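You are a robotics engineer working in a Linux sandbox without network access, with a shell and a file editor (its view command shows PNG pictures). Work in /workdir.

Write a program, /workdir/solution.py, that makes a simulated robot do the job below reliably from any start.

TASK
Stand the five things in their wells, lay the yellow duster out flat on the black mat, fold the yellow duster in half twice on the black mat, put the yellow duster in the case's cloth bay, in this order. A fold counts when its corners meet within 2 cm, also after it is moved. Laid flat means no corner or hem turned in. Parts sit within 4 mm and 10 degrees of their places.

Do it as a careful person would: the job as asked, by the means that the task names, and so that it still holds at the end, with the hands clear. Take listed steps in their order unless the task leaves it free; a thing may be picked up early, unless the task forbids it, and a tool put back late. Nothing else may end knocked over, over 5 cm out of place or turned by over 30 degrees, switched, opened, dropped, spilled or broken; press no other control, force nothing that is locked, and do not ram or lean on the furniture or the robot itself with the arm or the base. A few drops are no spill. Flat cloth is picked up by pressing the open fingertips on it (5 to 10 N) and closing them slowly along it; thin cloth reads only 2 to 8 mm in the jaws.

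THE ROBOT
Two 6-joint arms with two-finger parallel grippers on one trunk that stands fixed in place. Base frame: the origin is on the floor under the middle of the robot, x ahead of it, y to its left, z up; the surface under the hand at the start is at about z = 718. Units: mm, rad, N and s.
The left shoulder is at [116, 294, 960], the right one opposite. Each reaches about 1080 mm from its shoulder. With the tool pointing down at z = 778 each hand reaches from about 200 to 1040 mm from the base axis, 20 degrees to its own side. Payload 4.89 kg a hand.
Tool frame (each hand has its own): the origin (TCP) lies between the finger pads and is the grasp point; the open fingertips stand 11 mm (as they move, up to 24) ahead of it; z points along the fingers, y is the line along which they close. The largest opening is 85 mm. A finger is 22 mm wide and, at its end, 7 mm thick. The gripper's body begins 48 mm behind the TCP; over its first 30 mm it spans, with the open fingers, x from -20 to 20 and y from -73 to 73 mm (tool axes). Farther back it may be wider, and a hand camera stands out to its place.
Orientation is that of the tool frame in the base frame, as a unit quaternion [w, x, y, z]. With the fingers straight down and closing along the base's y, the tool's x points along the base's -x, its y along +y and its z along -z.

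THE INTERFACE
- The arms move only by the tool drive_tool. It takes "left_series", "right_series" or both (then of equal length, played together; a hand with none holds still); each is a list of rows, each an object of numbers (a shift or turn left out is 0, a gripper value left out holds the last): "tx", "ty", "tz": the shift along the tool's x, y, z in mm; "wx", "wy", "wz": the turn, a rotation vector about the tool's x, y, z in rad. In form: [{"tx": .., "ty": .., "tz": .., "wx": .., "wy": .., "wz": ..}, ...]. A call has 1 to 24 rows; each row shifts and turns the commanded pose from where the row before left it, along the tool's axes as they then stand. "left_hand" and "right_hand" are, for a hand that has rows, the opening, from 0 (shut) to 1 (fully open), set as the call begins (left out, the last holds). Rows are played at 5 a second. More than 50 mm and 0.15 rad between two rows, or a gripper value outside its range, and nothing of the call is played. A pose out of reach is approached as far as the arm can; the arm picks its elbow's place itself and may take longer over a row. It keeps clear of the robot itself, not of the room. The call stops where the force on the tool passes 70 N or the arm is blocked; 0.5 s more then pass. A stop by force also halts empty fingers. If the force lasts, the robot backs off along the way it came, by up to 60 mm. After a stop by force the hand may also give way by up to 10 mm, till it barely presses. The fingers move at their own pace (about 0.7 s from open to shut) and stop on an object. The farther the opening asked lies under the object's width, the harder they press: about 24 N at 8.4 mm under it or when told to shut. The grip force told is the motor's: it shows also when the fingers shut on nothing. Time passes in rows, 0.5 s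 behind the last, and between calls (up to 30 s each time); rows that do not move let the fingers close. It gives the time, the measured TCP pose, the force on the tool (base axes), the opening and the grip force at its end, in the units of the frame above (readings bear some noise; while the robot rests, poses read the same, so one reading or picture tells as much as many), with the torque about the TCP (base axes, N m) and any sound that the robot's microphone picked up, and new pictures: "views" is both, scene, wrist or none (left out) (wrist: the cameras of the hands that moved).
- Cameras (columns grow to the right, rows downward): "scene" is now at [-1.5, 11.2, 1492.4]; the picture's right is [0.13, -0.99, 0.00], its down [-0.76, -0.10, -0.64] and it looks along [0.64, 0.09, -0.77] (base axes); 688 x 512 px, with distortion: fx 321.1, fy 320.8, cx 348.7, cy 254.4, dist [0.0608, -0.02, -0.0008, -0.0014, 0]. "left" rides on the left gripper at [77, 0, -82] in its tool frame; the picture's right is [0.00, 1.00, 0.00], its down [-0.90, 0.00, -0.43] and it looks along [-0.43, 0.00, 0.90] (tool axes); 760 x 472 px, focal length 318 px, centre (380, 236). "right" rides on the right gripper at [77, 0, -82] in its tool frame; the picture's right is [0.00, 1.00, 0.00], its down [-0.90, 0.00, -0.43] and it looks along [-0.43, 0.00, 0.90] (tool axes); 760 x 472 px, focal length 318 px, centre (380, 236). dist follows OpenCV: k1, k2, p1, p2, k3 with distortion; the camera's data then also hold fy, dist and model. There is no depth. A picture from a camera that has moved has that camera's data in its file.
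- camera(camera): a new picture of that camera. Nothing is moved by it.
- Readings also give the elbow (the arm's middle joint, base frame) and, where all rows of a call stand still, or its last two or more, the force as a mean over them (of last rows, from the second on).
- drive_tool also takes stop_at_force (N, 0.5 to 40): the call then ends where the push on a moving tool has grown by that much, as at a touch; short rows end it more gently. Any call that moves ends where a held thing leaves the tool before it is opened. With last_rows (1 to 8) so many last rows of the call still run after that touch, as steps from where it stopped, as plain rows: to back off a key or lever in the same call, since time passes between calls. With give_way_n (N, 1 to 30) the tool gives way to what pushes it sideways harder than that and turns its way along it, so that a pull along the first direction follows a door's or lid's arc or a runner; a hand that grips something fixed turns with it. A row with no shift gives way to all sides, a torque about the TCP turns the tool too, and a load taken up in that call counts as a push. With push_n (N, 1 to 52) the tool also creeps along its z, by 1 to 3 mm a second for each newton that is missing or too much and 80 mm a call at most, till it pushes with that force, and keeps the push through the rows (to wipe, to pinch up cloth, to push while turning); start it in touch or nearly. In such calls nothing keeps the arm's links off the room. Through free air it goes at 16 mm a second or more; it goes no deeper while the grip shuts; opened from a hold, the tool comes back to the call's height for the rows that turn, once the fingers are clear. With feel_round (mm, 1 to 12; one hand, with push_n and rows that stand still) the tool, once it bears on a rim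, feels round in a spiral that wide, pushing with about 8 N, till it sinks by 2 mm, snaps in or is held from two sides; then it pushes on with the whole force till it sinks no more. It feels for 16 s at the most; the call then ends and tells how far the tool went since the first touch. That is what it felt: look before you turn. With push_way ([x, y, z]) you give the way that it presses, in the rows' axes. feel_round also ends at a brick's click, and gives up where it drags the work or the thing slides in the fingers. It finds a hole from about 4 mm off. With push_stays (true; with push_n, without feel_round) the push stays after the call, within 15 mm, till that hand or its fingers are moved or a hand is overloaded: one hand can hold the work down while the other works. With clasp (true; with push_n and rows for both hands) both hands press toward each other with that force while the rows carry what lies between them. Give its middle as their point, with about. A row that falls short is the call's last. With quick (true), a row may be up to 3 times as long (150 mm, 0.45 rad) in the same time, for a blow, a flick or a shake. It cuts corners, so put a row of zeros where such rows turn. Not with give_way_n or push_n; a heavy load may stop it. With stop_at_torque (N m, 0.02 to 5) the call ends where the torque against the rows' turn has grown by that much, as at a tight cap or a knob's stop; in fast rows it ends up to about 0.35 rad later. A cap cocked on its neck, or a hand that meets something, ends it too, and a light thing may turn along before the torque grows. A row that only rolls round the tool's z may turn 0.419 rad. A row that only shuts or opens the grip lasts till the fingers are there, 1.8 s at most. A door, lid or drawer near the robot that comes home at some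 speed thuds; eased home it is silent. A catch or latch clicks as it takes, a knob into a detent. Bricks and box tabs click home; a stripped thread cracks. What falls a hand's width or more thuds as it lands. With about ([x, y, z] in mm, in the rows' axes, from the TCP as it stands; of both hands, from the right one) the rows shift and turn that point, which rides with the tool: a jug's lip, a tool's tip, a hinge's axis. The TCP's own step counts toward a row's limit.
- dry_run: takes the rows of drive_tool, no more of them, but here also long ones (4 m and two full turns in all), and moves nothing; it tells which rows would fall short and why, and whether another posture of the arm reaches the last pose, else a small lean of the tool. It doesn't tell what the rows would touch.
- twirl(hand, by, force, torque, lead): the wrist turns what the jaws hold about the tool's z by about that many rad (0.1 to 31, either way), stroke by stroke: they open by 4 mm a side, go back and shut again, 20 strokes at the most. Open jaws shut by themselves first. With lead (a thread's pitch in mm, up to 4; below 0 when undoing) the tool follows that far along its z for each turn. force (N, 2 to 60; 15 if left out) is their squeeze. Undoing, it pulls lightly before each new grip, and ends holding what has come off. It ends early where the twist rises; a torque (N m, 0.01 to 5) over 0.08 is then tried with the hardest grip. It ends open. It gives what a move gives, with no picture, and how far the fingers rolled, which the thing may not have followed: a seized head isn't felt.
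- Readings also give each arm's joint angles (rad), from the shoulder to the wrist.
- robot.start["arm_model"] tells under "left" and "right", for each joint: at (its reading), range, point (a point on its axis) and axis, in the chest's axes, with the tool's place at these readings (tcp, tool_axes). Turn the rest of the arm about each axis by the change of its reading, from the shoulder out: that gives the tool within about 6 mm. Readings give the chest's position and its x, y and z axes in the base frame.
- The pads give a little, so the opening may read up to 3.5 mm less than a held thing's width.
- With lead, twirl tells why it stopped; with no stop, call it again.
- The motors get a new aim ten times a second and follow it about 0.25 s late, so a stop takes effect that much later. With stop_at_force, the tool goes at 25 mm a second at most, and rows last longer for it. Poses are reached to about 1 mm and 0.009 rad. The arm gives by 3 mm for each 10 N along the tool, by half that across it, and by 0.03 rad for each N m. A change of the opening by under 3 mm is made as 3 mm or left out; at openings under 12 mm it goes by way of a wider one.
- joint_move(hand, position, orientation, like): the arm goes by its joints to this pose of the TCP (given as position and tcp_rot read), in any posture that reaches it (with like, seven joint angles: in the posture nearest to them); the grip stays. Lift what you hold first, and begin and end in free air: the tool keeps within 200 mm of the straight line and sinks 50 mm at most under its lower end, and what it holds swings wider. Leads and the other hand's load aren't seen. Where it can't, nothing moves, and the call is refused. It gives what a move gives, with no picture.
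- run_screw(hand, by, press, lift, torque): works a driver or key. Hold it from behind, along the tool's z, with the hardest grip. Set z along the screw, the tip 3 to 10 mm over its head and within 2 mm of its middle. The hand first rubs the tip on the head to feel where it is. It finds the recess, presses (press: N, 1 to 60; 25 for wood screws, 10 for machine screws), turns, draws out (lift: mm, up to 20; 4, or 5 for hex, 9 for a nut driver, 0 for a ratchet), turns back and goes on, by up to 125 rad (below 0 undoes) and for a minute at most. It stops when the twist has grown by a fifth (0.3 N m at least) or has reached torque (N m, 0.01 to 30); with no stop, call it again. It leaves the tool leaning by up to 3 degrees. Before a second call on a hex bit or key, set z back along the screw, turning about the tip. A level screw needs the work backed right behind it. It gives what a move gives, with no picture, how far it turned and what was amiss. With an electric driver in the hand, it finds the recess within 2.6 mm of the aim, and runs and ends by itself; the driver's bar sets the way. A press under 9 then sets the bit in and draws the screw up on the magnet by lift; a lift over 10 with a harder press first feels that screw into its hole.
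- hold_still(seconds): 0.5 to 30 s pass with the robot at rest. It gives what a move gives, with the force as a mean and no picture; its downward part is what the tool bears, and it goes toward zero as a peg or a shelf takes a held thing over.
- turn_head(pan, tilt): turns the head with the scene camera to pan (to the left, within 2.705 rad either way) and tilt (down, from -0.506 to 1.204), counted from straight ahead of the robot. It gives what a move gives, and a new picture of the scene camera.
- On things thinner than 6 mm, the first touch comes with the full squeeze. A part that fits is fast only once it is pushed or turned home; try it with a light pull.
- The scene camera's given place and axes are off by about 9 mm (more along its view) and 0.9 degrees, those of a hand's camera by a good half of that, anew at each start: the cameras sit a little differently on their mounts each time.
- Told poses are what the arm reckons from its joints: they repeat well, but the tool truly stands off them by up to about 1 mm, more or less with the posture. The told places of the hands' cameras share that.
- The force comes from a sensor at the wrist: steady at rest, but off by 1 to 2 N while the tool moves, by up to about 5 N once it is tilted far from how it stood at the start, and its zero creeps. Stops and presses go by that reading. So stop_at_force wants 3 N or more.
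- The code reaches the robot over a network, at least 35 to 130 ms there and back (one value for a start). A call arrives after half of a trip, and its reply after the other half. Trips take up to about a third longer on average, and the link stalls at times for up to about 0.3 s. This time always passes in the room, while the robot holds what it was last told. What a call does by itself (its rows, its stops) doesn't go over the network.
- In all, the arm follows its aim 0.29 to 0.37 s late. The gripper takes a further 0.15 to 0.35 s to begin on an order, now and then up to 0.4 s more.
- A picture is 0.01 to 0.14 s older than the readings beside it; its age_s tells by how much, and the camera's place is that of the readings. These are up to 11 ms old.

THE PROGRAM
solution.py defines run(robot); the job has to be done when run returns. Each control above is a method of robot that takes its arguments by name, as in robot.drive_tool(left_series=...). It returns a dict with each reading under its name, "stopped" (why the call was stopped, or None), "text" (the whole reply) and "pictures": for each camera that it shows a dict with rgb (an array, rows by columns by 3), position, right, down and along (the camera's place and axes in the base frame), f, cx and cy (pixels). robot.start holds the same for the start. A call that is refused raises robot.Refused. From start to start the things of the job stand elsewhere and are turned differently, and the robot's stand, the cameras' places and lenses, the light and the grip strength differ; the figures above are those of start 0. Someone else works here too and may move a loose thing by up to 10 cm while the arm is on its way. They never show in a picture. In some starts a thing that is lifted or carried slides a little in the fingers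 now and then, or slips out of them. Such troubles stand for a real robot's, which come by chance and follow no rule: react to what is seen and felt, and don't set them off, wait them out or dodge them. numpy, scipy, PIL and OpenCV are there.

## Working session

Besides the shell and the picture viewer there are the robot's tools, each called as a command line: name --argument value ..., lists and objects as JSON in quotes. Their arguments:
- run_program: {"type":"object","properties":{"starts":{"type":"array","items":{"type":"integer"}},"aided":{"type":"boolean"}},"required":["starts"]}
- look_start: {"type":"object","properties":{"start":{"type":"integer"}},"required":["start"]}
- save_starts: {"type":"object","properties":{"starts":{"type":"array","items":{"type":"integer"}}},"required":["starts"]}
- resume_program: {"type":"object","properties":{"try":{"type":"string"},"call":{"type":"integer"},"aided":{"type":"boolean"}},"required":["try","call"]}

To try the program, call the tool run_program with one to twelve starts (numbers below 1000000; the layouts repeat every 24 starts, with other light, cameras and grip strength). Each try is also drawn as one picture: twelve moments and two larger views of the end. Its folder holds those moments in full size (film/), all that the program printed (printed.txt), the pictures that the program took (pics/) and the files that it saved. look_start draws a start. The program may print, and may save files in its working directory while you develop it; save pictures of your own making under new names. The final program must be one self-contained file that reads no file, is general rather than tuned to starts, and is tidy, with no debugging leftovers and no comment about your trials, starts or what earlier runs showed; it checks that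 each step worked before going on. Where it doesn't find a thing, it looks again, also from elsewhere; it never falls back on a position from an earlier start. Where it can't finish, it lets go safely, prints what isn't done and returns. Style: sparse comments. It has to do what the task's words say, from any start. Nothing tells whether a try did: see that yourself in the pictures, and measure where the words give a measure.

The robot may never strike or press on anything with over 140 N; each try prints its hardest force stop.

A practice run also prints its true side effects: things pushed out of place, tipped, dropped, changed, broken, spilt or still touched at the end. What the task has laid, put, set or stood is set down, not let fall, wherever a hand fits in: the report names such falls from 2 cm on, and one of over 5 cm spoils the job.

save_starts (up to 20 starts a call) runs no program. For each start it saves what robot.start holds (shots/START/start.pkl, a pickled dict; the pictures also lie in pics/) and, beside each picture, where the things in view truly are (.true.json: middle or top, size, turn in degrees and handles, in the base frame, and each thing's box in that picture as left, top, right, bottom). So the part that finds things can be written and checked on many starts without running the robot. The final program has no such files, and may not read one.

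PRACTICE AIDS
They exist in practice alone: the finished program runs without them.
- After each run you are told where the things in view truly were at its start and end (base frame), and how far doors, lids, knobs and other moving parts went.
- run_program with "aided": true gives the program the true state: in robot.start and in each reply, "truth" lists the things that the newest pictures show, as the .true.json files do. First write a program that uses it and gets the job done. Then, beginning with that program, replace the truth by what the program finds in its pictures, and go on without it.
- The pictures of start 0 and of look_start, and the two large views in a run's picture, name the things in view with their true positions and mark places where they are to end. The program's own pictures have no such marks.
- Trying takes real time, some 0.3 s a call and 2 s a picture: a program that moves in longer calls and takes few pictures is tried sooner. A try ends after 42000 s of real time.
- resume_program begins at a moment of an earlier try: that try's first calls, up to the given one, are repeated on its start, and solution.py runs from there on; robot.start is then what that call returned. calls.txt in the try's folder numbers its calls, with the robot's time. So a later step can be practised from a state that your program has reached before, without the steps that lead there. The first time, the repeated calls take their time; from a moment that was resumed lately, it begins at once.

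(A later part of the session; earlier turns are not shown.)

resume_program --try "068_start3003" --call 181 --aided true

```text
start 3003: the program ran to its end; ended at 447 s after 22 calls; force stops 0; side effects: none; picture: runs/069_start3003/film.png
truly, at the start (base frame, mm): brass slide middle [689.0, 355.0, 753.0], turned -118.0 degrees; fret paste tin middle [970.0, 596.0, 743.0], turned -28.0 degrees; pocket tuner middle [846.0, 573.0, 734.0], turned 56.0 degrees; gloss cleaner bottle middle [758.0, 390.0, 766.0], turned 141.0 degrees; string oil bottle middle [879.0, 515.0, 757.0], turned 148.0 degrees; yellow duster middle [682.0, 50.0, 727.0], its own corners [[615.0, 13.0, 712.0], [692.0, 54.0, 713.0], [806.0, 79.0, 712.0], [676.0, -57.0, 712.0]], 32% lying open; black mat top [655.0, 33.0, 711.0], turned 47.0 degrees; case's cloth bay top [926.0, 280.0, 728.0], turned -133.0 degrees
truly, at the end (base frame, mm): gloss cleaner bottle middle [1122.0, 397.0, 778.0], turned -79.0 degrees; yellow duster middle [685.0, -94.0, 715.0], its own corners [[680.0, 9.0, 714.0], [680.0, 8.0, 712.0], [682.0, 13.0, 718.0], [683.0, 16.0, 716.0]], 27% lying open; black mat top [655.0, 33.0, 711.0], turned 47.0 degrees
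051_start3003 28,26,-0.2
[(0.35, 0), (0.5, 0), 60]
[[302, 1, 2], [304, 2, 0], [611, -1, 18], [611, -1, 20]] [2.9, 12.3]
[[367, 2, 2], [368, 3, 0], [540, -1, 144], [539, -2, 145]]
[[367, 3, 2], [368, 4, 0], [394, 3, 44], [392, 2, 44]]
END [[367, 3, 2], [368, 4, 0], [362, 2, 6], [360, 0, 4]] [3.7, 9.4]
```

View /workdir/dev/m1.png

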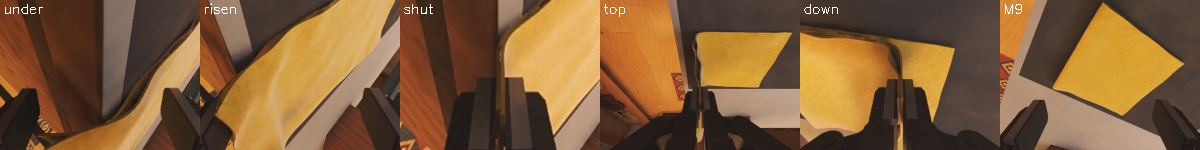

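```bash
cd /workdir && ls src dev && wc -l src/*.py && cat src/h_fold.py
```

```text
dev:
b.sh
cl.py
ct.sh
ed.py
lib.py
m1.png
m2.png
mock.py
mont.py
pt.sh
pv.py
shots.pkl
src_051
t1.py
t10.py
t11.py
t12.py
t13.py
t14.py
t15.py
t16.py
t17.py
t18.py
t19.py
t2.py
t20.py
t21.py
t22.py
t23.py
t24.py
t25.py
t26.py
t3.py
t30.py
t31.py
t32.py
t33.py
t4.py
t5.py
t6.py
t7.py
t8.py
t9.py
which
z2.py
z3.py
zz.py

src:
a_base.py
b_view.py
c_space.py
d_things.py
e_cloth.py
f_job.py
g_pack.py
h_fold.py
i_run.py
x_all.py
x_c1.py
x_c2.py
x_c3.py
x_common.py
x_e.py
x_exp1.py
x_exp2.py
x_exp3.py
x_exp4.py
x_exp5.py
x_exp6.py
x_exp7.py
x_exp8.py
x_f2.py
x_go.py
x_h.py
x_p1.py
x_p2.py
x_p3.py
x_p4.py
x_p5.py
x_p6.py
x_pack.py
x_rel.py
x_trace.py
   199 src/a_base.py
   111 src/b_view.py
   251 src/c_space.py
   309 src/d_things.py
   137 src/e_cloth.py
   156 src/f_job.py
   376 src/g_pack.py
   291 src/h_fold.py
    29 src/i_run.py
    10 src/x_all.py
    18 src/x_c1.py
     7 src/x_c2.py
    10 src/x_c3.py
    47 src/x_common.py
    12 src/x_e.py
    30 src/x_exp1.py
    28 src/x_exp2.py
    14 src/x_exp3.py
    21 src/x_exp4.py
    24 src/x_exp5.py
    25 src/x_exp6.py
    16 src/x_exp7.py
    17 src/x_exp8.py
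    19 src/x_f2.py
     4 src/x_go.py
    43 src/x_h.py
    20 src/x_p1.py
    33 src/x_p2.py
    33 src/x_p3.py
    28 src/x_p4.py
    14 src/x_p5.py
     9 src/x_p6.py
     5 src/x_pack.py
    24 src/x_rel.py
    60 src/x_trace.py
  2430 total


# ---------------------------------------------------------------- handling the duster

PINCH_LEVEL = 26.0
# How much of an edge with several layers a pinch gathers, and how far short of its place that edge is let go.
GATHER, UNROLL = 38, 25
Grip = collections.namedtuple("Grip", "opening push thinnest thickest")
# To lay hanging cloth down, the hands go along rows of: way still to go, height, lean where the reach calls for it.
# Drawn in over the table's edge, its tips can't be tucked under; elsewhere they have to meet the mat at a slant.
OVER_EDGE = [(415, 370, 0.9), (395, 280, 0.75), (315, 160, 0.45), (195, 85, 0.15), (0, 48, 0)]
AT_A_SLANT = [(415, 370, 0.9), (390, 335, 0.8), (250, 280, 0.6), (110, 115, 0.3), (50, 70, 0.1), (-25, 48, 0)]
# Ways to draw the duster out and what each is worth: bearing, and 1 if the held hem leads or -1 if it is turned over.
DRAWS = {(90, 1): 1.0, (180, 1): 1.0, (-90, 1): 0.85, (90, -1): 0.7, (180, -1): 0.7, (-90, -1): 0.6}
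# Place along the case and height of the hand as it draws the folded duster over the case's wall.
TOW = [(180, 85), (140, 105), (90, 105), (35, 80), (-20, 65), (-61, 52)]


class Folder(Packer):

    def send(self, goals, grip=None):
        """Takes hands to their poses one after the other, in the order that works."""
        for hands in ([self.hand, self.idle], [self.idle, self.hand], [self.hand, self.idle]):
            with contextlib.suppress(Trouble):
                if not any(self.travel(hand, *goals[hand], grip=grip) for hand in hands):
                    return
            for hand in hands:
                with contextlib.suppress(Trouble):
                    self.park(hand)
        raise Trouble("there is no free way for the hands")

    def floor(self, point):
        """Height over the table of what lies under a point of the bench frame."""
        return -self.clearance(self.bench.to_room([at_height(point, 0)]))[0]

    def see_cloth(self, target):
        try:
            self.park(self.idle)
        except Trouble:
            self.send({hand: self.rest(hand) for hand in HANDS})
        views = [view for yaw in (2.0, 0, -2.0)
                 for view in self.look_from(self.hand, target, 470 if on_mat(target) else 380, np.pi / 2 + yaw, 0.05)]
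        return Spread(views, self.bench, self.white, 3 + np.clip(self.floor(target), 0, BAY_FLOOR))

    def find_cloth(self, first=MAT):
        for target in (first, self.bench.to_local(self.case.origin), MAT, MAT + [0, 200, 0], np.array([0, -170, 0])):
            with contextlib.suppress(Trouble):
                spread = self.see_cloth(target)
                return spread if length(spread.middle - target) < 160 else self.see_cloth(spread.middle)
        raise Trouble("the duster is not to be seen")

    def hand_paths(self, hand, side, splays, rows):
        """Poses and joints with which a hand can follow one end of a line, with its camera outward or inward."""
        chain = self.chain[hand]
        for roll in (side > 0, side < 0):
            path = []
            for x, y, height, angle, span, lean in rows:
                splay = np.interp(height, (45, 100), splays)
                p = self.bench.to_room([x, y, height] + heading(angle) * (span / 2 + 18 * splay) * side)
                rot = turn(UP * (self.bench.yaw + angle)) @ turn([lean, 0, 0]) @ turn([0, splay * side, 0])
                rot = rot @ facing(np.pi * roll)
                q = chain.solve(p, rot, margin=0.05)
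                if q is None or q[2] < 0.25 or p[0] < 210 or path and np.abs(q - path[-1][2]).max() > 1:
                    break
                path.append((p, rot, q))
            else:
                yield path

    def paths(self, stations):
        """Ways for the hands to carry a line through stations: its middle (x, y), height, bearing, span and lean.

        A line with no span takes one hand. Two hands lean apart as far as their wrists need.
        """
        rows, obstacles = [stations[0]], self.obstacles()
        for first, last in zip(stations, stations[1:]):
            count = int(length(np.subtract(last, first) * [1, 1, 1, 150, 1, 150]) / 30) + 1
            rows += list(np.linspace(first, last, count + 1)[1:])
        rows.append(rows[-1] + [0, 0, 60, 0, 0, 0])
        teams = [(HANDS, splays) for splays in ((0, 0), (0.1, 0.1), (0.1, 0.2), (0.1, 0.3), (0.1, 0.42), (0.2, 0.42))]
        for team, splays in teams if rows[0][4] else [([self.hand], (0, 0)), ([self.idle], (0, 0))]:
            for sides in ((-1, 1), (1, -1)):
                for paths in itertools.product(*(self.hand_paths(*end, splays, rows) for end in zip(team, sides))):
                    moments = ([self.balls(hand, *state, hand_balls(50)) for hand, state in zip(team, states)]
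                               for states in zip(*paths))
                    if all((len(arms) < 2 or gap_between(*arms) > 38) and obstacles.gap(np.vstack(arms)) > 0
                           for arms in moments):
                        yield {hand: [state[:2] for state in path[:-1]] for hand, path in zip(team, paths)}

    def pinch(self, poses, grip, inward=None):
        """Presses the open fingertips on the cloth and closes them along it; with inward, it gathers an edge."""
        inward = np.zeros(3) if inward is None else self.bench.axes @ inward
        poses = {hand: (p - inward * grip.opening / 2, rot) for hand, (p, rot) in poses.items()}
        self.send({hand: (poses[hand][0] + UP * 70, poses[hand][1]) if hand in poses else self.rest(hand)
                   for hand in HANDS}, grip.opening)
        self.follow({hand: [(p + UP * 12, rot), (p + UP * 5, rot)] + [(p, rot)] * 4 for hand, (p, rot) in poses.items()},
                    step=20)
        free = {hand: self.wrench(hand) for hand in poses}
        self.jaws(dict.fromkeys(poses, grip.opening), rows=3, push_n=grip.push)
        if inward.any():
            self.gather(free, grip, inward)
        else:
            self.jaws(dict.fromkeys(poses, 0), rows=5, push_n=grip.push)

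    def gather(self, free, grip, inward):
        """One finger pins all layers while the other pushes their edge to it, so the hand tips to keep both down."""
        axis = np.cross(inward, UP)
        openings = [grip.opening] * 3 + list(np.linspace(grip.opening, 13, 5)) + [0]
        for before, now in zip(openings, openings[1:]):
            orders = {}
            for hand in free:
                rot, (force, torque) = self.pose(hand)[1], self.wrench(hand) - free[hand]
                lever = (1000 * torque - np.cross(rot[:, 2] * tip_reach(before), force)) @ axis / max(force[2], 3)
                tip = 0.014 * np.clip(lever / (before / 2 + 3.5), -1, 1) + 1.5 / (max(now, 13) + 7) - 1.5 / (before + 7)
                self.robot.bal.append((hand[0], round(lever / (before / 2 + 3.5), 1), round(np.degrees(rot[:, 2] @ inward), 1), round(force[2])))
                step = np.append(rot.T @ inward * (before - now) / 2, rot.T @ axis * tip)
                orders[hand + "_series"] = [STILL, dict(zip(ROW, step.tolist()))] + [STILL] * 3
                orders[hand + "_hand"] = float(now / 85)
            self.drive(**orders, push_n=grip.push)

    def let_go(self, hands, opening=44):
        self.jaws(dict.fromkeys(hands, opening), rows=4)
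        self.follow({hand: [(self.pose(hand)[0] + UP * 60, self.pose(hand)[1])] for hand in hands}, step=25)

    def carry(self, paths, step):
        """Takes what the hands hold to the end of the paths, or else back to where it was."""
        done = 1
        for _ in range(3):
            if not self.follow({hand: path[done:] for hand, path in paths.items()}, step=step):
                return
            done += np.argmin(sum(length([p for p, _ in path[done:]] - self.pose(h)[0]) for h, path in paths.items()))
        self.follow({hand: path[done:0:-1] for hand, path in paths.items()}, step=20)

    def shift(self, paths, grip, step, inward=None, aim_from=None):
        """Pinches the cloth and carries it along the paths. Returns the hands whose pinch was too thin or thick."""
        self.pinch({hand: path[0] for hand, path in paths.items()}, grip, inward)
        poor = [hand for hand in paths if not grip.thinnest < self.width(hand) < grip.thickest]
        if not poor:
            self.carry({hand: path[:aim_from] for hand, path in paths.items()}, step)
            if aim_from:
                self.carry(self.aimed({hand: path[aim_from - 1:] for hand, path in paths.items()}), step)
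        self.let_go(list(paths), min(grip.opening, 44))
        return poor

    def aimed(self, paths):
        """Bends the paths so that the duster's held end comes down on the end that lies on the mat."""
        ends = {hand: self.bench.to_local(path[-1][0]) for hand, path in paths.items()}
        x, y, _ = np.mean(list(ends.values()), axis=0)
        xs, ys = np.arange(x - 70, MAT[0] + MAT_HALF), np.arange(y - 150, y + 150)
        self.jaws(dict.fromkeys(paths, 0))
        mask = cloth_depth(self.look(self.hand), self.bench.grid(xs, ys, 3), self.white, 0.15) > 0
        hem = np.max(mask * xs, axis=1)
        rows = np.flatnonzero(hem > np.percentile(hem, 75) - 20)
        if not 135 < len(rows) < 185:
            return paths
        line, aside = np.polyfit(ys[rows[12:-12]], hem[rows[12:-12]], 1), ys[rows].mean() - y
        shifts = {hand: self.bench.axes @ [np.polyval(line, end[1] + aside) - UNROLL - end[0], aside, 0]
                  for hand, end in ends.items()}
        return {hand: [(p + shifts[hand] * min(i / 3, 1), rot) for i, (p, rot) in enumerate(path)]
                for hand, path in paths.items()}

    def sweeps(self, spread, first, last, degrees, flip):
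        """Paths that lift the duster by two holds on a hem, or by one, and draw it out over the mat."""
        a, b = (spread.ring[hold.index] + np.cross(UP, hold.along) * 8 for hold in (first, last))
        span, toward = length(b - a), np.radians(degrees)
        angle = bearing(b - a if span else first.along)
        end = angle + wrap(toward + flip * np.pi / 2 - angle)
        aside = (SIDE / 2 - MARGIN - span / 2) * (int(last.before_corner) - int(first.after_corner)) / 2 * (span > 0)
        drop = np.hypot(SIDE - 15, SIDE - MARGIN - span)
        level = PINCH_LEVEL + max(min(self.floor(a), self.floor(b)), 0)
        course = OVER_EDGE if degrees > 0 else AT_A_SLANT
        for leaning, short in ((0, 0), (flip, 0), (flip, -25), (0, 25), (0, 60)):
            beyond = (drop - 300) * 0.65 * (degrees > 0) - short
            places = [MAT + heading(end) * aside + heading(toward) * (130 + beyond - way) for way, _, _ in course]
            stations = [(*(a + b)[:2] / 2, height, angle, span, 0) for height in (level, level + 70)]
            stations += [(*(spread.middle + MAT)[:2] / 2, drop + 40, angle, span, 0.3 * leaning),
                         (*places[0][:2], drop + 60, end, span, course[0][2] * leaning)]
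            stations += [(*p[:2], height, end, span, lean * leaning) for p, (_, height, lean) in zip(places, course)][1:]
            yield from self.paths(stations)

    def shake_out(self, spread, shunned, draws):
        """Lifts and draws out the duster in the most promising way.

        Places where a pinch was poor are added to shunned; a draw that leaves it only nearly flat loses in worth.
        """
        def promise(choice):
            gaps = [length(spread.ring[hold.index] - place) for hold in choice[1:] for place in shunned]
            return choice[0] * (0.1 if min(gaps, default=99) < 25 else 1)

        tried, best = [], (0, None, None)
        for choice in sorted(spread.choices(), key=promise, reverse=True):
            _, first, last = choice
            if promise(choice) > best[0] and all(abs(first.index - i) + abs(last.index - k) > 20 for i, k in tried):
                tried.append((first.index, last.index))
                for draw, worth in sorted(draws.items(), key=lambda item: -item[1]):
                    swing = wrap(np.radians(draw[0] + 90 * draw[1]) - bearing(first.along))
                    worth *= promise(choice) * (1 - abs(swing) / 15)
                    paths = worth > best[0] and next(self.sweeps(spread, first, last, *draw), None)
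                    best = (worth, draw, paths) if paths else best
        _, draw, paths = best
        if not paths:
            raise Trouble("the duster is out of reach")
        grip = Grip(50, 6, 0.6, 2.65 if len(shunned) < 2 and spread.share < 0.7 else 30)
        before, places = list(shunned), {hand: self.bench.to_local(paths[hand][0][0]) * [1, 1, 0] for hand in paths}
        shunned += places.values()
        poor = self.shift(paths, grip, 45)
        shunned[:] = poor and before + [places[hand] for hand in poor]
        if spread.share > 0.85:
            draws[draw] *= 0.75
            draws.update({key: worth / max(draws.values()) for key, worth in draws.items()})
        return draw

    def fold(self, spread):
        """Lifts the flat duster by its middle line and lays it down doubled."""
        corners = spread.square()[0]
        middles = (corners + np.roll(corners, 1, axis=0)) / 2
        lines = sorted([middles[::2], middles[1::2]], key=lambda line: abs(line[1] - line[0])[1])
        for over_edge, toward, way, aside, (a, b) in itertools.product(
                (True, False), (np.pi / 2, np.pi), (90, 55, 20), (0, 35, -35), lines):
            track = Frame(MAT + turn(UP * toward) @ [way, aside, 0], toward)
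            edge = -inside(track.grid(-np.arange(900), [0]), TABLE).sum()
            course = [(edge - 50, 205), (edge - 45, 120), (edge + 40, 95)] if over_edge else [
                (edge + 30, 205), (edge + 35, 170), (edge + 150, 130)]
            for swing in sorted((wrap(toward + side * np.pi / 2 - bearing(b - a)) for side in (-1, 1)), key=abs):
                for paths in self.drapes(a, b, 20, 0, swing, track, course + [(-60, 62), (0, 42)]):
                    return self.shift(paths, Grip(44, 6, 0.6, 6), 22)
        raise Trouble("the duster is out of reach")

    def fold_again(self, spread):
        """Lifts the halved duster by one end, draws it out toward the case and lays that end back on the other."""
        corners = spread.square()[0]
        sides = sorted(zip(corners, np.roll(corners, -1, axis=0)), key=lambda side: length(side[1] - side[0]))
        a, b = max(sides[:2], key=lambda side: (side[1] - side[0]) @ [1, 1, 0])
        inward, swing = np.cross(UP, unit(b - a)), wrap(np.pi / 2 - bearing(b - a))
        for over_edge, way, aside in itertools.product((True, False), (140, 110, 85), (0, 35, -35, 70, -70)):
            track = Frame(MAT + [-way, aside, 0], np.pi)
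            edge, end = track.origin[0] - TABLE[1], GATHER + UNROLL + 12 - SIDE
            course = [(edge - 55, 350), (edge - 45, 270), (edge + 40, 150), (edge + 160, 85)] if over_edge else [
                (edge + 20, 350), (edge + 30, 315), (edge + 160, 270), (-70, 110)]
            course += [(0, 55), (-45, 105), (end / 2 - 10, 125), (end + 45, 100), (end + 8, 65), (end, 48)]
            for paths in self.drapes(a + inward * GATHER, b + inward * GATHER, 21, 0.035, swing, track, course):
                heights = [p[2] for p, _ in paths[self.hand]]
                crest = np.flatnonzero(np.diff(heights) > 0.1)[-1] + 1
                return self.shift(paths, Grip(GATHER + 8, 12, 3.6, 20), 22, inward, crest + 1)
        raise Trouble("the duster is out of reach")

    def drapes(self, a, b, inset, lean, swing, track, course):
        """Paths that lift the line from a to b, swing it round and take it through (place, height) along a track."""
        middle, span, angle = (a + b)[:2] / 2, length(b - a) - 2 * inset, bearing(b - a)
        return self.paths([(*middle, PINCH_LEVEL, angle, span, lean), (*middle, course[0][1], angle, span, 0)]
                          + [(*track.to_room([x, 0, height]), angle + swing, span, 0) for x, height in course])

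    def stow(self, spread):
        """Draws the folded duster by its last fold into the bay."""
        corners = spread.square()[0]
        k = np.argmin((corners + np.roll(corners, -1, axis=0))[:, 0])
        a, b = corners[k], corners[(k + 1) % 4]
        inward = np.cross(UP, unit(b - a))
        start = self.bench.to_room((a + b) / 2 + inward * GATHER + UP * (PINCH_LEVEL + 4))
        places = [start] + [self.case.to_room([x, 0, height]) for x, height in TOW]
        askew = wrap(self.bench.yaw + bearing(a - b) - self.case.yaw - np.pi / 2)
        yaws = self.case.yaw + np.pi / 2 + askew * ramp(np.arange(len(places)), 3, 0)
        chain = self.chain[self.hand]
        tipping = np.cross(unit(at_height(places[-1] - chain.base, 0)), UP)
        for lean, roll in itertools.product(np.arange(0, 0.7, 0.05), (0, np.pi)):
            path = [(p, turn(tipping * lean * min(i / 4, 1)) @ turn(heading(yaw) * -0.063) @ facing(yaw + roll))
                    for i, (p, yaw) in enumerate(zip(places, yaws))]
            joints = [chain.solve(p + UP * rise, rot, margin=0.15) for p, rot in path for rise in (0, 60)]
            if all(q is not None for q in joints) and np.abs(np.diff(joints, axis=0)).max() < 2:
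                return self.shift({self.hand: path}, Grip(GATHER + 8, 12, 4.2, 30), 15, inward)
        raise Trouble("the cloth bay is out of reach")

    def fold_and_stow(self):
        """Goes on from what each look shows, and begins anew from the flat duster where a step has gone wrong."""
        made, shunned, draws, target = -1, [], dict(DRAWS), MAT
        for _ in range(45):
            spread = self.find_cloth(target)
            folds, target = spread.folds(), MAT
            if folds == made == 2 and inside(self.case.to_local(self.bench.to_room(spread.ring)), BAY).all():
                return
            made = folds if folds is not None and folds <= made + 1 and on_mat(spread.ring).all() else -1
            try:
                if made < 0:
                    self.shake_out(spread, shunned, draws)
                elif made < 2:
                    draws = dict(DRAWS)
                    (self.fold_again if made else self.fold)(spread)
                elif not self.stow(spread):
                    target = self.bench.to_local(self.case.to_room([30, 0, 0]))
            except Trouble as trouble:
                print(f"Looking again: {trouble}.")
        raise Trouble("the duster won't lie flat" if made < 0 else "the duster won't stay folded")
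```

```bash
cd /workdir && cat src/a_base.py src/x_h.py src/x_e.py src/i_run.py
```

```text
"""Packs the guitar care case: five things into their wells, then the duster, flattened and folded twice."""
import collections
import contextlib
import functools
import itertools

import cv2
import numpy as np
from scipy import ndimage, optimize
from scipy.spatial.transform import Rotation

HANDS = ("left", "right")
UP = np.array([0.0, 0.0, 1.0])
LENS = np.array([77.0, 0.0, -82.0])
ROW, STILL = ("tx", "ty", "tz", "wx", "wy", "wz"), {"tx": 0.0}


class Trouble(Exception):
    """A step that could not be carried out."""


# ---------------------------------------------------------------- geometry

def unit(v):
    v = np.asarray(v, float)
    return v / max(np.linalg.norm(v), 1e-9)


def length(v):
    return np.linalg.norm(v, axis=-1)


def turn(rotvec):
    return Rotation.from_rotvec(rotvec).as_matrix()


def rotvec(matrix):
    return Rotation.from_matrix(matrix).as_rotvec()


def heading(angle):
    return np.array([np.cos(angle), np.sin(angle), 0.0])


def bearing(v):
    return np.arctan2(v[1], v[0])


def wrap(angle, period=2 * np.pi):
    return (angle + period / 2) % period - period / 2


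def at_height(p, z):
    return np.array([p[0], p[1], z], float)


def tool_axes(along, closing):
    z = unit(along)
    y = unit(closing - z * (closing @ z))
    return np.column_stack([np.cross(y, z), y, z])


def compose(a, b):
    """Poses are pairs of a place and axes; this is b, given in the frame of a."""
    return a[0] + a[1] @ b[0], a[1] @ b[1]


def inverse(a):
    return -a[1].T @ a[0], a[1].T


def facing(yaw, lean=0.0):
    """Fingers down and leaning toward yaw, with the camera behind them."""
    return turn(UP * yaw) @ turn([0, np.pi - lean, 0])


# ---------------------------------------------------------------- arms

class Chain:
    """Kinematic model of one arm."""
    JOINTS = [0, 1, 3, 4, 5, 6]

    def __init__(self, model, chest):
        self.zero = np.array(model["at"])[self.JOINTS]
        self.range = np.array(model["range"])[self.JOINTS]
        self.points = np.array(model["point"])[self.JOINTS] + chest
        self.axes = np.array([unit(a) for a in np.array(model["axis"])[self.JOINTS]])
        self.skews = [np.cross(np.eye(3), a) for a in self.axes]
        self.tcp = np.array(model["tcp"]) + chest
        self.tool = Rotation.from_matrix(np.array(model["tool_axes"]).T).as_matrix()
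        self.base = self.points[0]
        lateral, out = self.axes[1], np.cross(self.axes[1], UP)
        wrist = self.points[4] + self.axes[4] * ((self.points[5] - self.points[4]) @ self.axes[4])
        self.upper, self.fore = [length(np.cross(v, lateral)) for v in np.diff(self.points[1:4], axis=0)]
        self.link, self.hand = length(wrist - self.points[4]), length(self.tcp - wrist)
        self.side = (wrist - self.base) @ lateral
        self.signs = np.sign([self.axes[0][2], 1, 1, 1, self.axes[4] @ out, self.axes[5][2]])
        self.zero_posture = self.posture(self.tcp, self.tool)

    def forward(self, q):
        rot, shift, points, axes = np.eye(3), np.zeros(3), [], []
        for point, axis, skew, angle in zip(self.points, self.axes, self.skews, q - self.zero):
            points.append(rot @ point + shift)
            axes.append(rot @ axis)
            rot = rot @ (np.eye(3) + np.sin(angle) * skew + (1 - np.cos(angle)) * skew @ skew)
            shift = points[-1] - rot @ point
        return rot @ self.tcp + shift, rot @ self.tool, np.array(points), np.array(axes)

    def solve(self, p, rot, margin=0.1):
        """Elbow-up joint angles for a pose, or None."""
        angles = self.posture(p, rot)
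        if angles is None:
            return None
        q = self.zero + (angles - self.zero_posture) * self.signs
        q[5] = wrap(q[5])
        return q if np.all((q > self.range[:, 0] + margin) & (q < self.range[:, 1] - margin)) else None

    def posture(self, p, rot):
        wrist = p - rot[:, 2] * self.hand - self.base
        span = length(wrist[:2])
        if span < abs(self.side) + 60:
            return None
        yaw = bearing(wrist) - np.arcsin(self.side / span)
        local = np.array([heading(yaw), heading(yaw + np.pi / 2), UP])
        wrist, (x, _, z) = local @ wrist, (local @ rot).T
        if abs(z[1]) > 0.95:
            return None
        link = unit([-z[2], 0, z[0]])
        out, _, high = wrist - link * self.link
        cosine = (out ** 2 + high ** 2 - self.upper ** 2 - self.fore ** 2) / (2 * self.upper * self.fore)
        if abs(cosine) > 1:
            return None
        elbow = np.arccos(cosine)
        rise = np.arctan2(high, out) + np.arctan2(self.fore * np.sin(elbow), self.upper + self.fore * cosine)
        roll = np.arctan2(-link @ (local @ rot[:, 1]), -link @ x)
        return np.array([yaw, -rise, elbow, np.arctan2(link[2], link[0]) - rise + elbow, np.arcsin(z[1]), roll])


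class Body:
    """The robot, with its latest readings and straight-line moves."""

    def __init__(self, robot):
        self.robot = robot
        self.reading = robot.start
        chest = np.array(robot.start["chest position"])
        self.chain = {h: Chain(robot.start["arm_model"][h], chest) for h in HANDS}

    def pose(self, hand):
        w, x, y, z = self.reading[hand + "_tcp_rot"]
        return np.array(self.reading[hand + "_position"]), Rotation.from_quat([x, y, z, w]).as_matrix()

    def joints(self, hand):
        return np.array(self.reading[hand + "_joint angles"])[Chain.JOINTS]

    def width(self, hand):
        return self.reading[hand + "_width"]

    def force(self, hand):
        return np.array(self.reading[hand + "_force"])

    def wrench(self, hand):
        return np.array([self.reading[hand + "_force"], self.reading[hand + "_ft_torque"]])

    def drive(self, **arguments):
        self.reading = self.robot.drive_tool(**arguments)
        return self.reading["stopped"]

    def follow(self, paths, step=45.0, swing=0.14, grip=None, **options):
        """Takes each hand through its poses, all in time with each other. Returns why it stopped early, if so."""
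        rows, aims = {h: [] for h in paths}, {h: [] for h in paths}
        last = {h: self.pose(h) for h in paths}
        for goals in zip(*paths.values()):
            legs = {h: (p - last[h][0], rotvec(last[h][1].T @ rot)) for h, (p, rot) in zip(paths, goals)}
            count = int(max(max(length(s) / step, length(w) / swing) for s, w in legs.values())) + 1
            for h, (shift, spin) in legs.items():
                for i in range(count):
                    local = (last[h][1] @ turn(spin * i / count)).T @ shift
                    values = np.concatenate([local, spin]) / count
                    rows[h].append(dict(zip(ROW, values.tolist())))
                    aims[h].append(last[h][0] + shift * (i + 1) / count)
            last = dict(zip(paths, goals))
        openings = {h + "_hand": float(np.clip(mm / 85, 0, 1)) for h, mm in (grip or {}).items()}
        for first in range(0, len(next(iter(rows.values()))), 24):
            stopped = self.drive(**{h + "_series": r[first:first + 24] for h, r in rows.items()}, **openings, **options)
            if stopped:
                return stopped
            if any(length(self.pose(h)[0] - aims[h][first:first + 24][-1]) > 15 for h in paths):
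                return "an arm fell short"
            openings = {}
        return None

    def move(self, hand, p, rot=None, grip=None, **options):
        rot = self.pose(hand)[1] if rot is None else rot
        return self.follow({hand: [(p, rot)]}, grip=None if grip is None else {hand: grip}, **options)

    def jaws(self, openings, rows=1, **options):
        series = {h + "_series": [STILL] * rows for h in openings}
        return self.drive(**series, **{h + "_hand": float(np.clip(mm / 85, 0, 1)) for h, mm in openings.items()},
                          **options)
def corners(w):
    r=w.robot.camera(camera='left');w.im=r['pictures']['left']['rgb'];return w.bench.to_local(w.robot.T['yellow duster']['own_corners'])
def press(w,h,spot,rot,o,push):
    p=w.bench.to_room(at_height(spot,tip_reach(o)+3))
    w.travel(h,p+UP*40,rot,grip=o);w.follow({h:[(p+UP*12,rot),(p+UP*5,rot),(p+UP*2,rot)]},step=20);w.jaws({h:o},rows=4,push_n=push)
def up(w,h): w.move(h,w.pose(h)[0]+UP*50,step=15)
IM=[]
def shot(w,tag):
    im=w.im[170:400,240:520,::-1].copy();cv2.putText(im,tag,(3,13),0,.45,(255,255,255));IM.append(im)
def sheet(cols):
    while len(IM)%cols: IM.append(IM[0]*0)
    cv2.imwrite('/workdir/dev/m1.png',np.vstack([np.hstack(IM[i:i+cols]) for i in range(0,len(IM),cols)]))
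import os
def job():
    q=open('/workdir/dev/which').read().strip().split('\n');open('/workdir/dev/which','w').write('\n'.join(q[1:]));print(q[0]);run,rest=q[0].split(None,1);return run,eval(rest)
IM=pickle.load(open('/workdir/dev/shots.pkl','rb')) if os.path.exists('/workdir/dev/shots.pkl') else []
def shot(w,tag,box=(195,345,280,480)):
    im=cv2.resize(w.im[box[0]:box[1],box[2]:box[3],::-1],(200,150),interpolation=cv2.INTER_AREA);cv2.putText(im,tag,(3,13),0,.45,(255,255,255));IM.append(im)
def sheet(cols):
    pickle.dump(IM,open('/workdir/dev/shots.pkl','wb'))
    while len(IM)%cols: IM.append(IM[0]*0)
    cv2.imwrite('/workdir/dev/m1.png',np.vstack([np.hstack(IM[i:i+cols]) for i in range(0,len(IM),cols)]))
def result(w,mid):
    w.park('right');w.look_from('left',mid,230,np.pi/2+.6,0.2);C=corners(w);shot(w,'M%.0f'%mis(C)[1],(56,416,140,620));print('END',r0(C),mis(C))
def slide(w,frm,a0,to,a1,o=60):
    h='left';press(w,h,frm,facing(w.bench.yaw+a0),o,6);z=w.pose(h)[0][2]
    w.move(h,at_height(w.bench.to_room(to),z),facing(w.bench.yaw+a1),step=12,swing=.1,push_n=6);up(w,h)
def tip_pose(w,x,y,z,lean,splay,side,roll,o=0):
    rot=turn(UP*(w.bench.yaw+np.pi/2))@turn([lean,0,0])@turn([0,splay*side,0])@facing(np.pi*roll)
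    n=w.bench.axes@[-np.cos(lean),0,np.sin(lean)]
    return w.bench.to_room([x,y,z])-rot[:,2]*tip_reach(o)+n*o/2,rot
def flip_paths(w,y,rows,inset=24):
    ob=w.obstacles();best=(-99,None)
    def opts(h,side):
        for splay,roll in itertools.product((0.35,0.5,0.65),(0,1)):
            P=[tip_pose(w,x,y+side*(79-inset),z,l,splay,side,roll,o) for x,z,l,o in rows];Q=[w.chain[h].solve(*p,margin=.05) for p in P]
            if all(q is not None and q[2]>.25 for q in Q) and np.abs(np.diff(Q,axis=0)).max()<1.5:
                B=[w.balls(h,*p,q,hand_balls(r[3])) for p,q,r in zip(P,Q,rows)]
                yield P,B,(splay,roll)
    for a,b in itertools.product(opts('left',-1),opts('right',1)):
        g=min(gap_between(*x) for x in zip(a[1],b[1]))
        if min(g,50)-10*(a[2][0]+b[2][0])>best[0]: best=(min(g,50)-10*(a[2][0]+b[2][0]),dict(left=a[0],right=b[0]),a[2],b[2],round(g))
    return best
def run(robot):
    run,(end,hz,lean)=job();R,w=boot(robot,run);C=corners(w);x0=400;y=C[:,1].mean()+79;L=0.85
    rows=[(628,30,.4,76),(625,-25,.6,76),(595,-45,L,76),(595,3,L,76),(595,4,L,50),(595,4,L,25),(595,4,L,0),(600,70,.5,0),(600,130,.25,0),(540,128,0,0),(485,95,lean,0),(x0+end+18,55,lean,0),(x0+end,hz,lean,0)]
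    _,P,*info=flip_paths(w,y,rows);print(info)
    w.send({h:P[h][0] for h in P},76)
    w.follow({h:P[h][1:3]+P[h][2:3]*2 for h in P},step=15);corners(w);shot(w,'under',(130,400,200,560))
    w.follow({h:P[h][3:4] for h in P},step=10);corners(w);shot(w,'risen',(130,400,200,560))
    for k in(4,5,6): w.follow({h:P[h][k:k+1]*3 for h in P},grip=dict.fromkeys(P,rows[k][3]))
    print(r0(corners(w)),[w.width(h) for h in P]);shot(w,'shut')
    w.follow({h:P[h][7:10] for h in P},step=20);C=corners(w);print(r0(C));shot(w,'top',(0,472,65,695));d=w.bench.axes@[C[:2,0].mean()-x0,C[:2,1].mean()+79-y,0]
    w.follow({h:[(p+d,r) for p,r in P[h][10:]] for h in P},step=20);print(r0(corners(w)));shot(w,'down',(130,400,200,560))
    w.let_go(list(P));result(w,np.array([470,y,0]));sheet(6);print(open('trace.txt').read())


# ---------------------------------------------------------------- the job

def stand_clear(worker):
    """Sets down whatever the hands still hold, and takes them away from the work."""
    for hand in HANDS:
        with contextlib.suppress(Trouble, worker.robot.Refused):
            if worker.reading[hand + "_grip_force"] > 8:
                worker.move(hand, at_height(worker.pose(hand)[0], worker.bench.origin[2] + 40), stop_at_force=6)
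                worker.let_go([hand], worker.width(hand) + 20)
    for hand in HANDS:
        with contextlib.suppress(Trouble, worker.robot.Refused):
            worker.park(hand)


def run(robot):
    worker = Folder(robot)
    steps = {"stand the five things in their wells": lambda: worker.pack(worker.survey()),
             "flatten, fold and stow the duster": worker.fold_and_stow}
    try:
        for name in list(steps):
            steps[name]()
            del steps[name]
        print("Done: the five things stand in their wells and the duster lies folded in its bay.")
    except (Trouble, robot.Refused) as trouble:
        print(f"Stopped: {trouble}. Not done: {'; '.join(steps)}.")
    if worker.case:
        stand_clear(worker)
```

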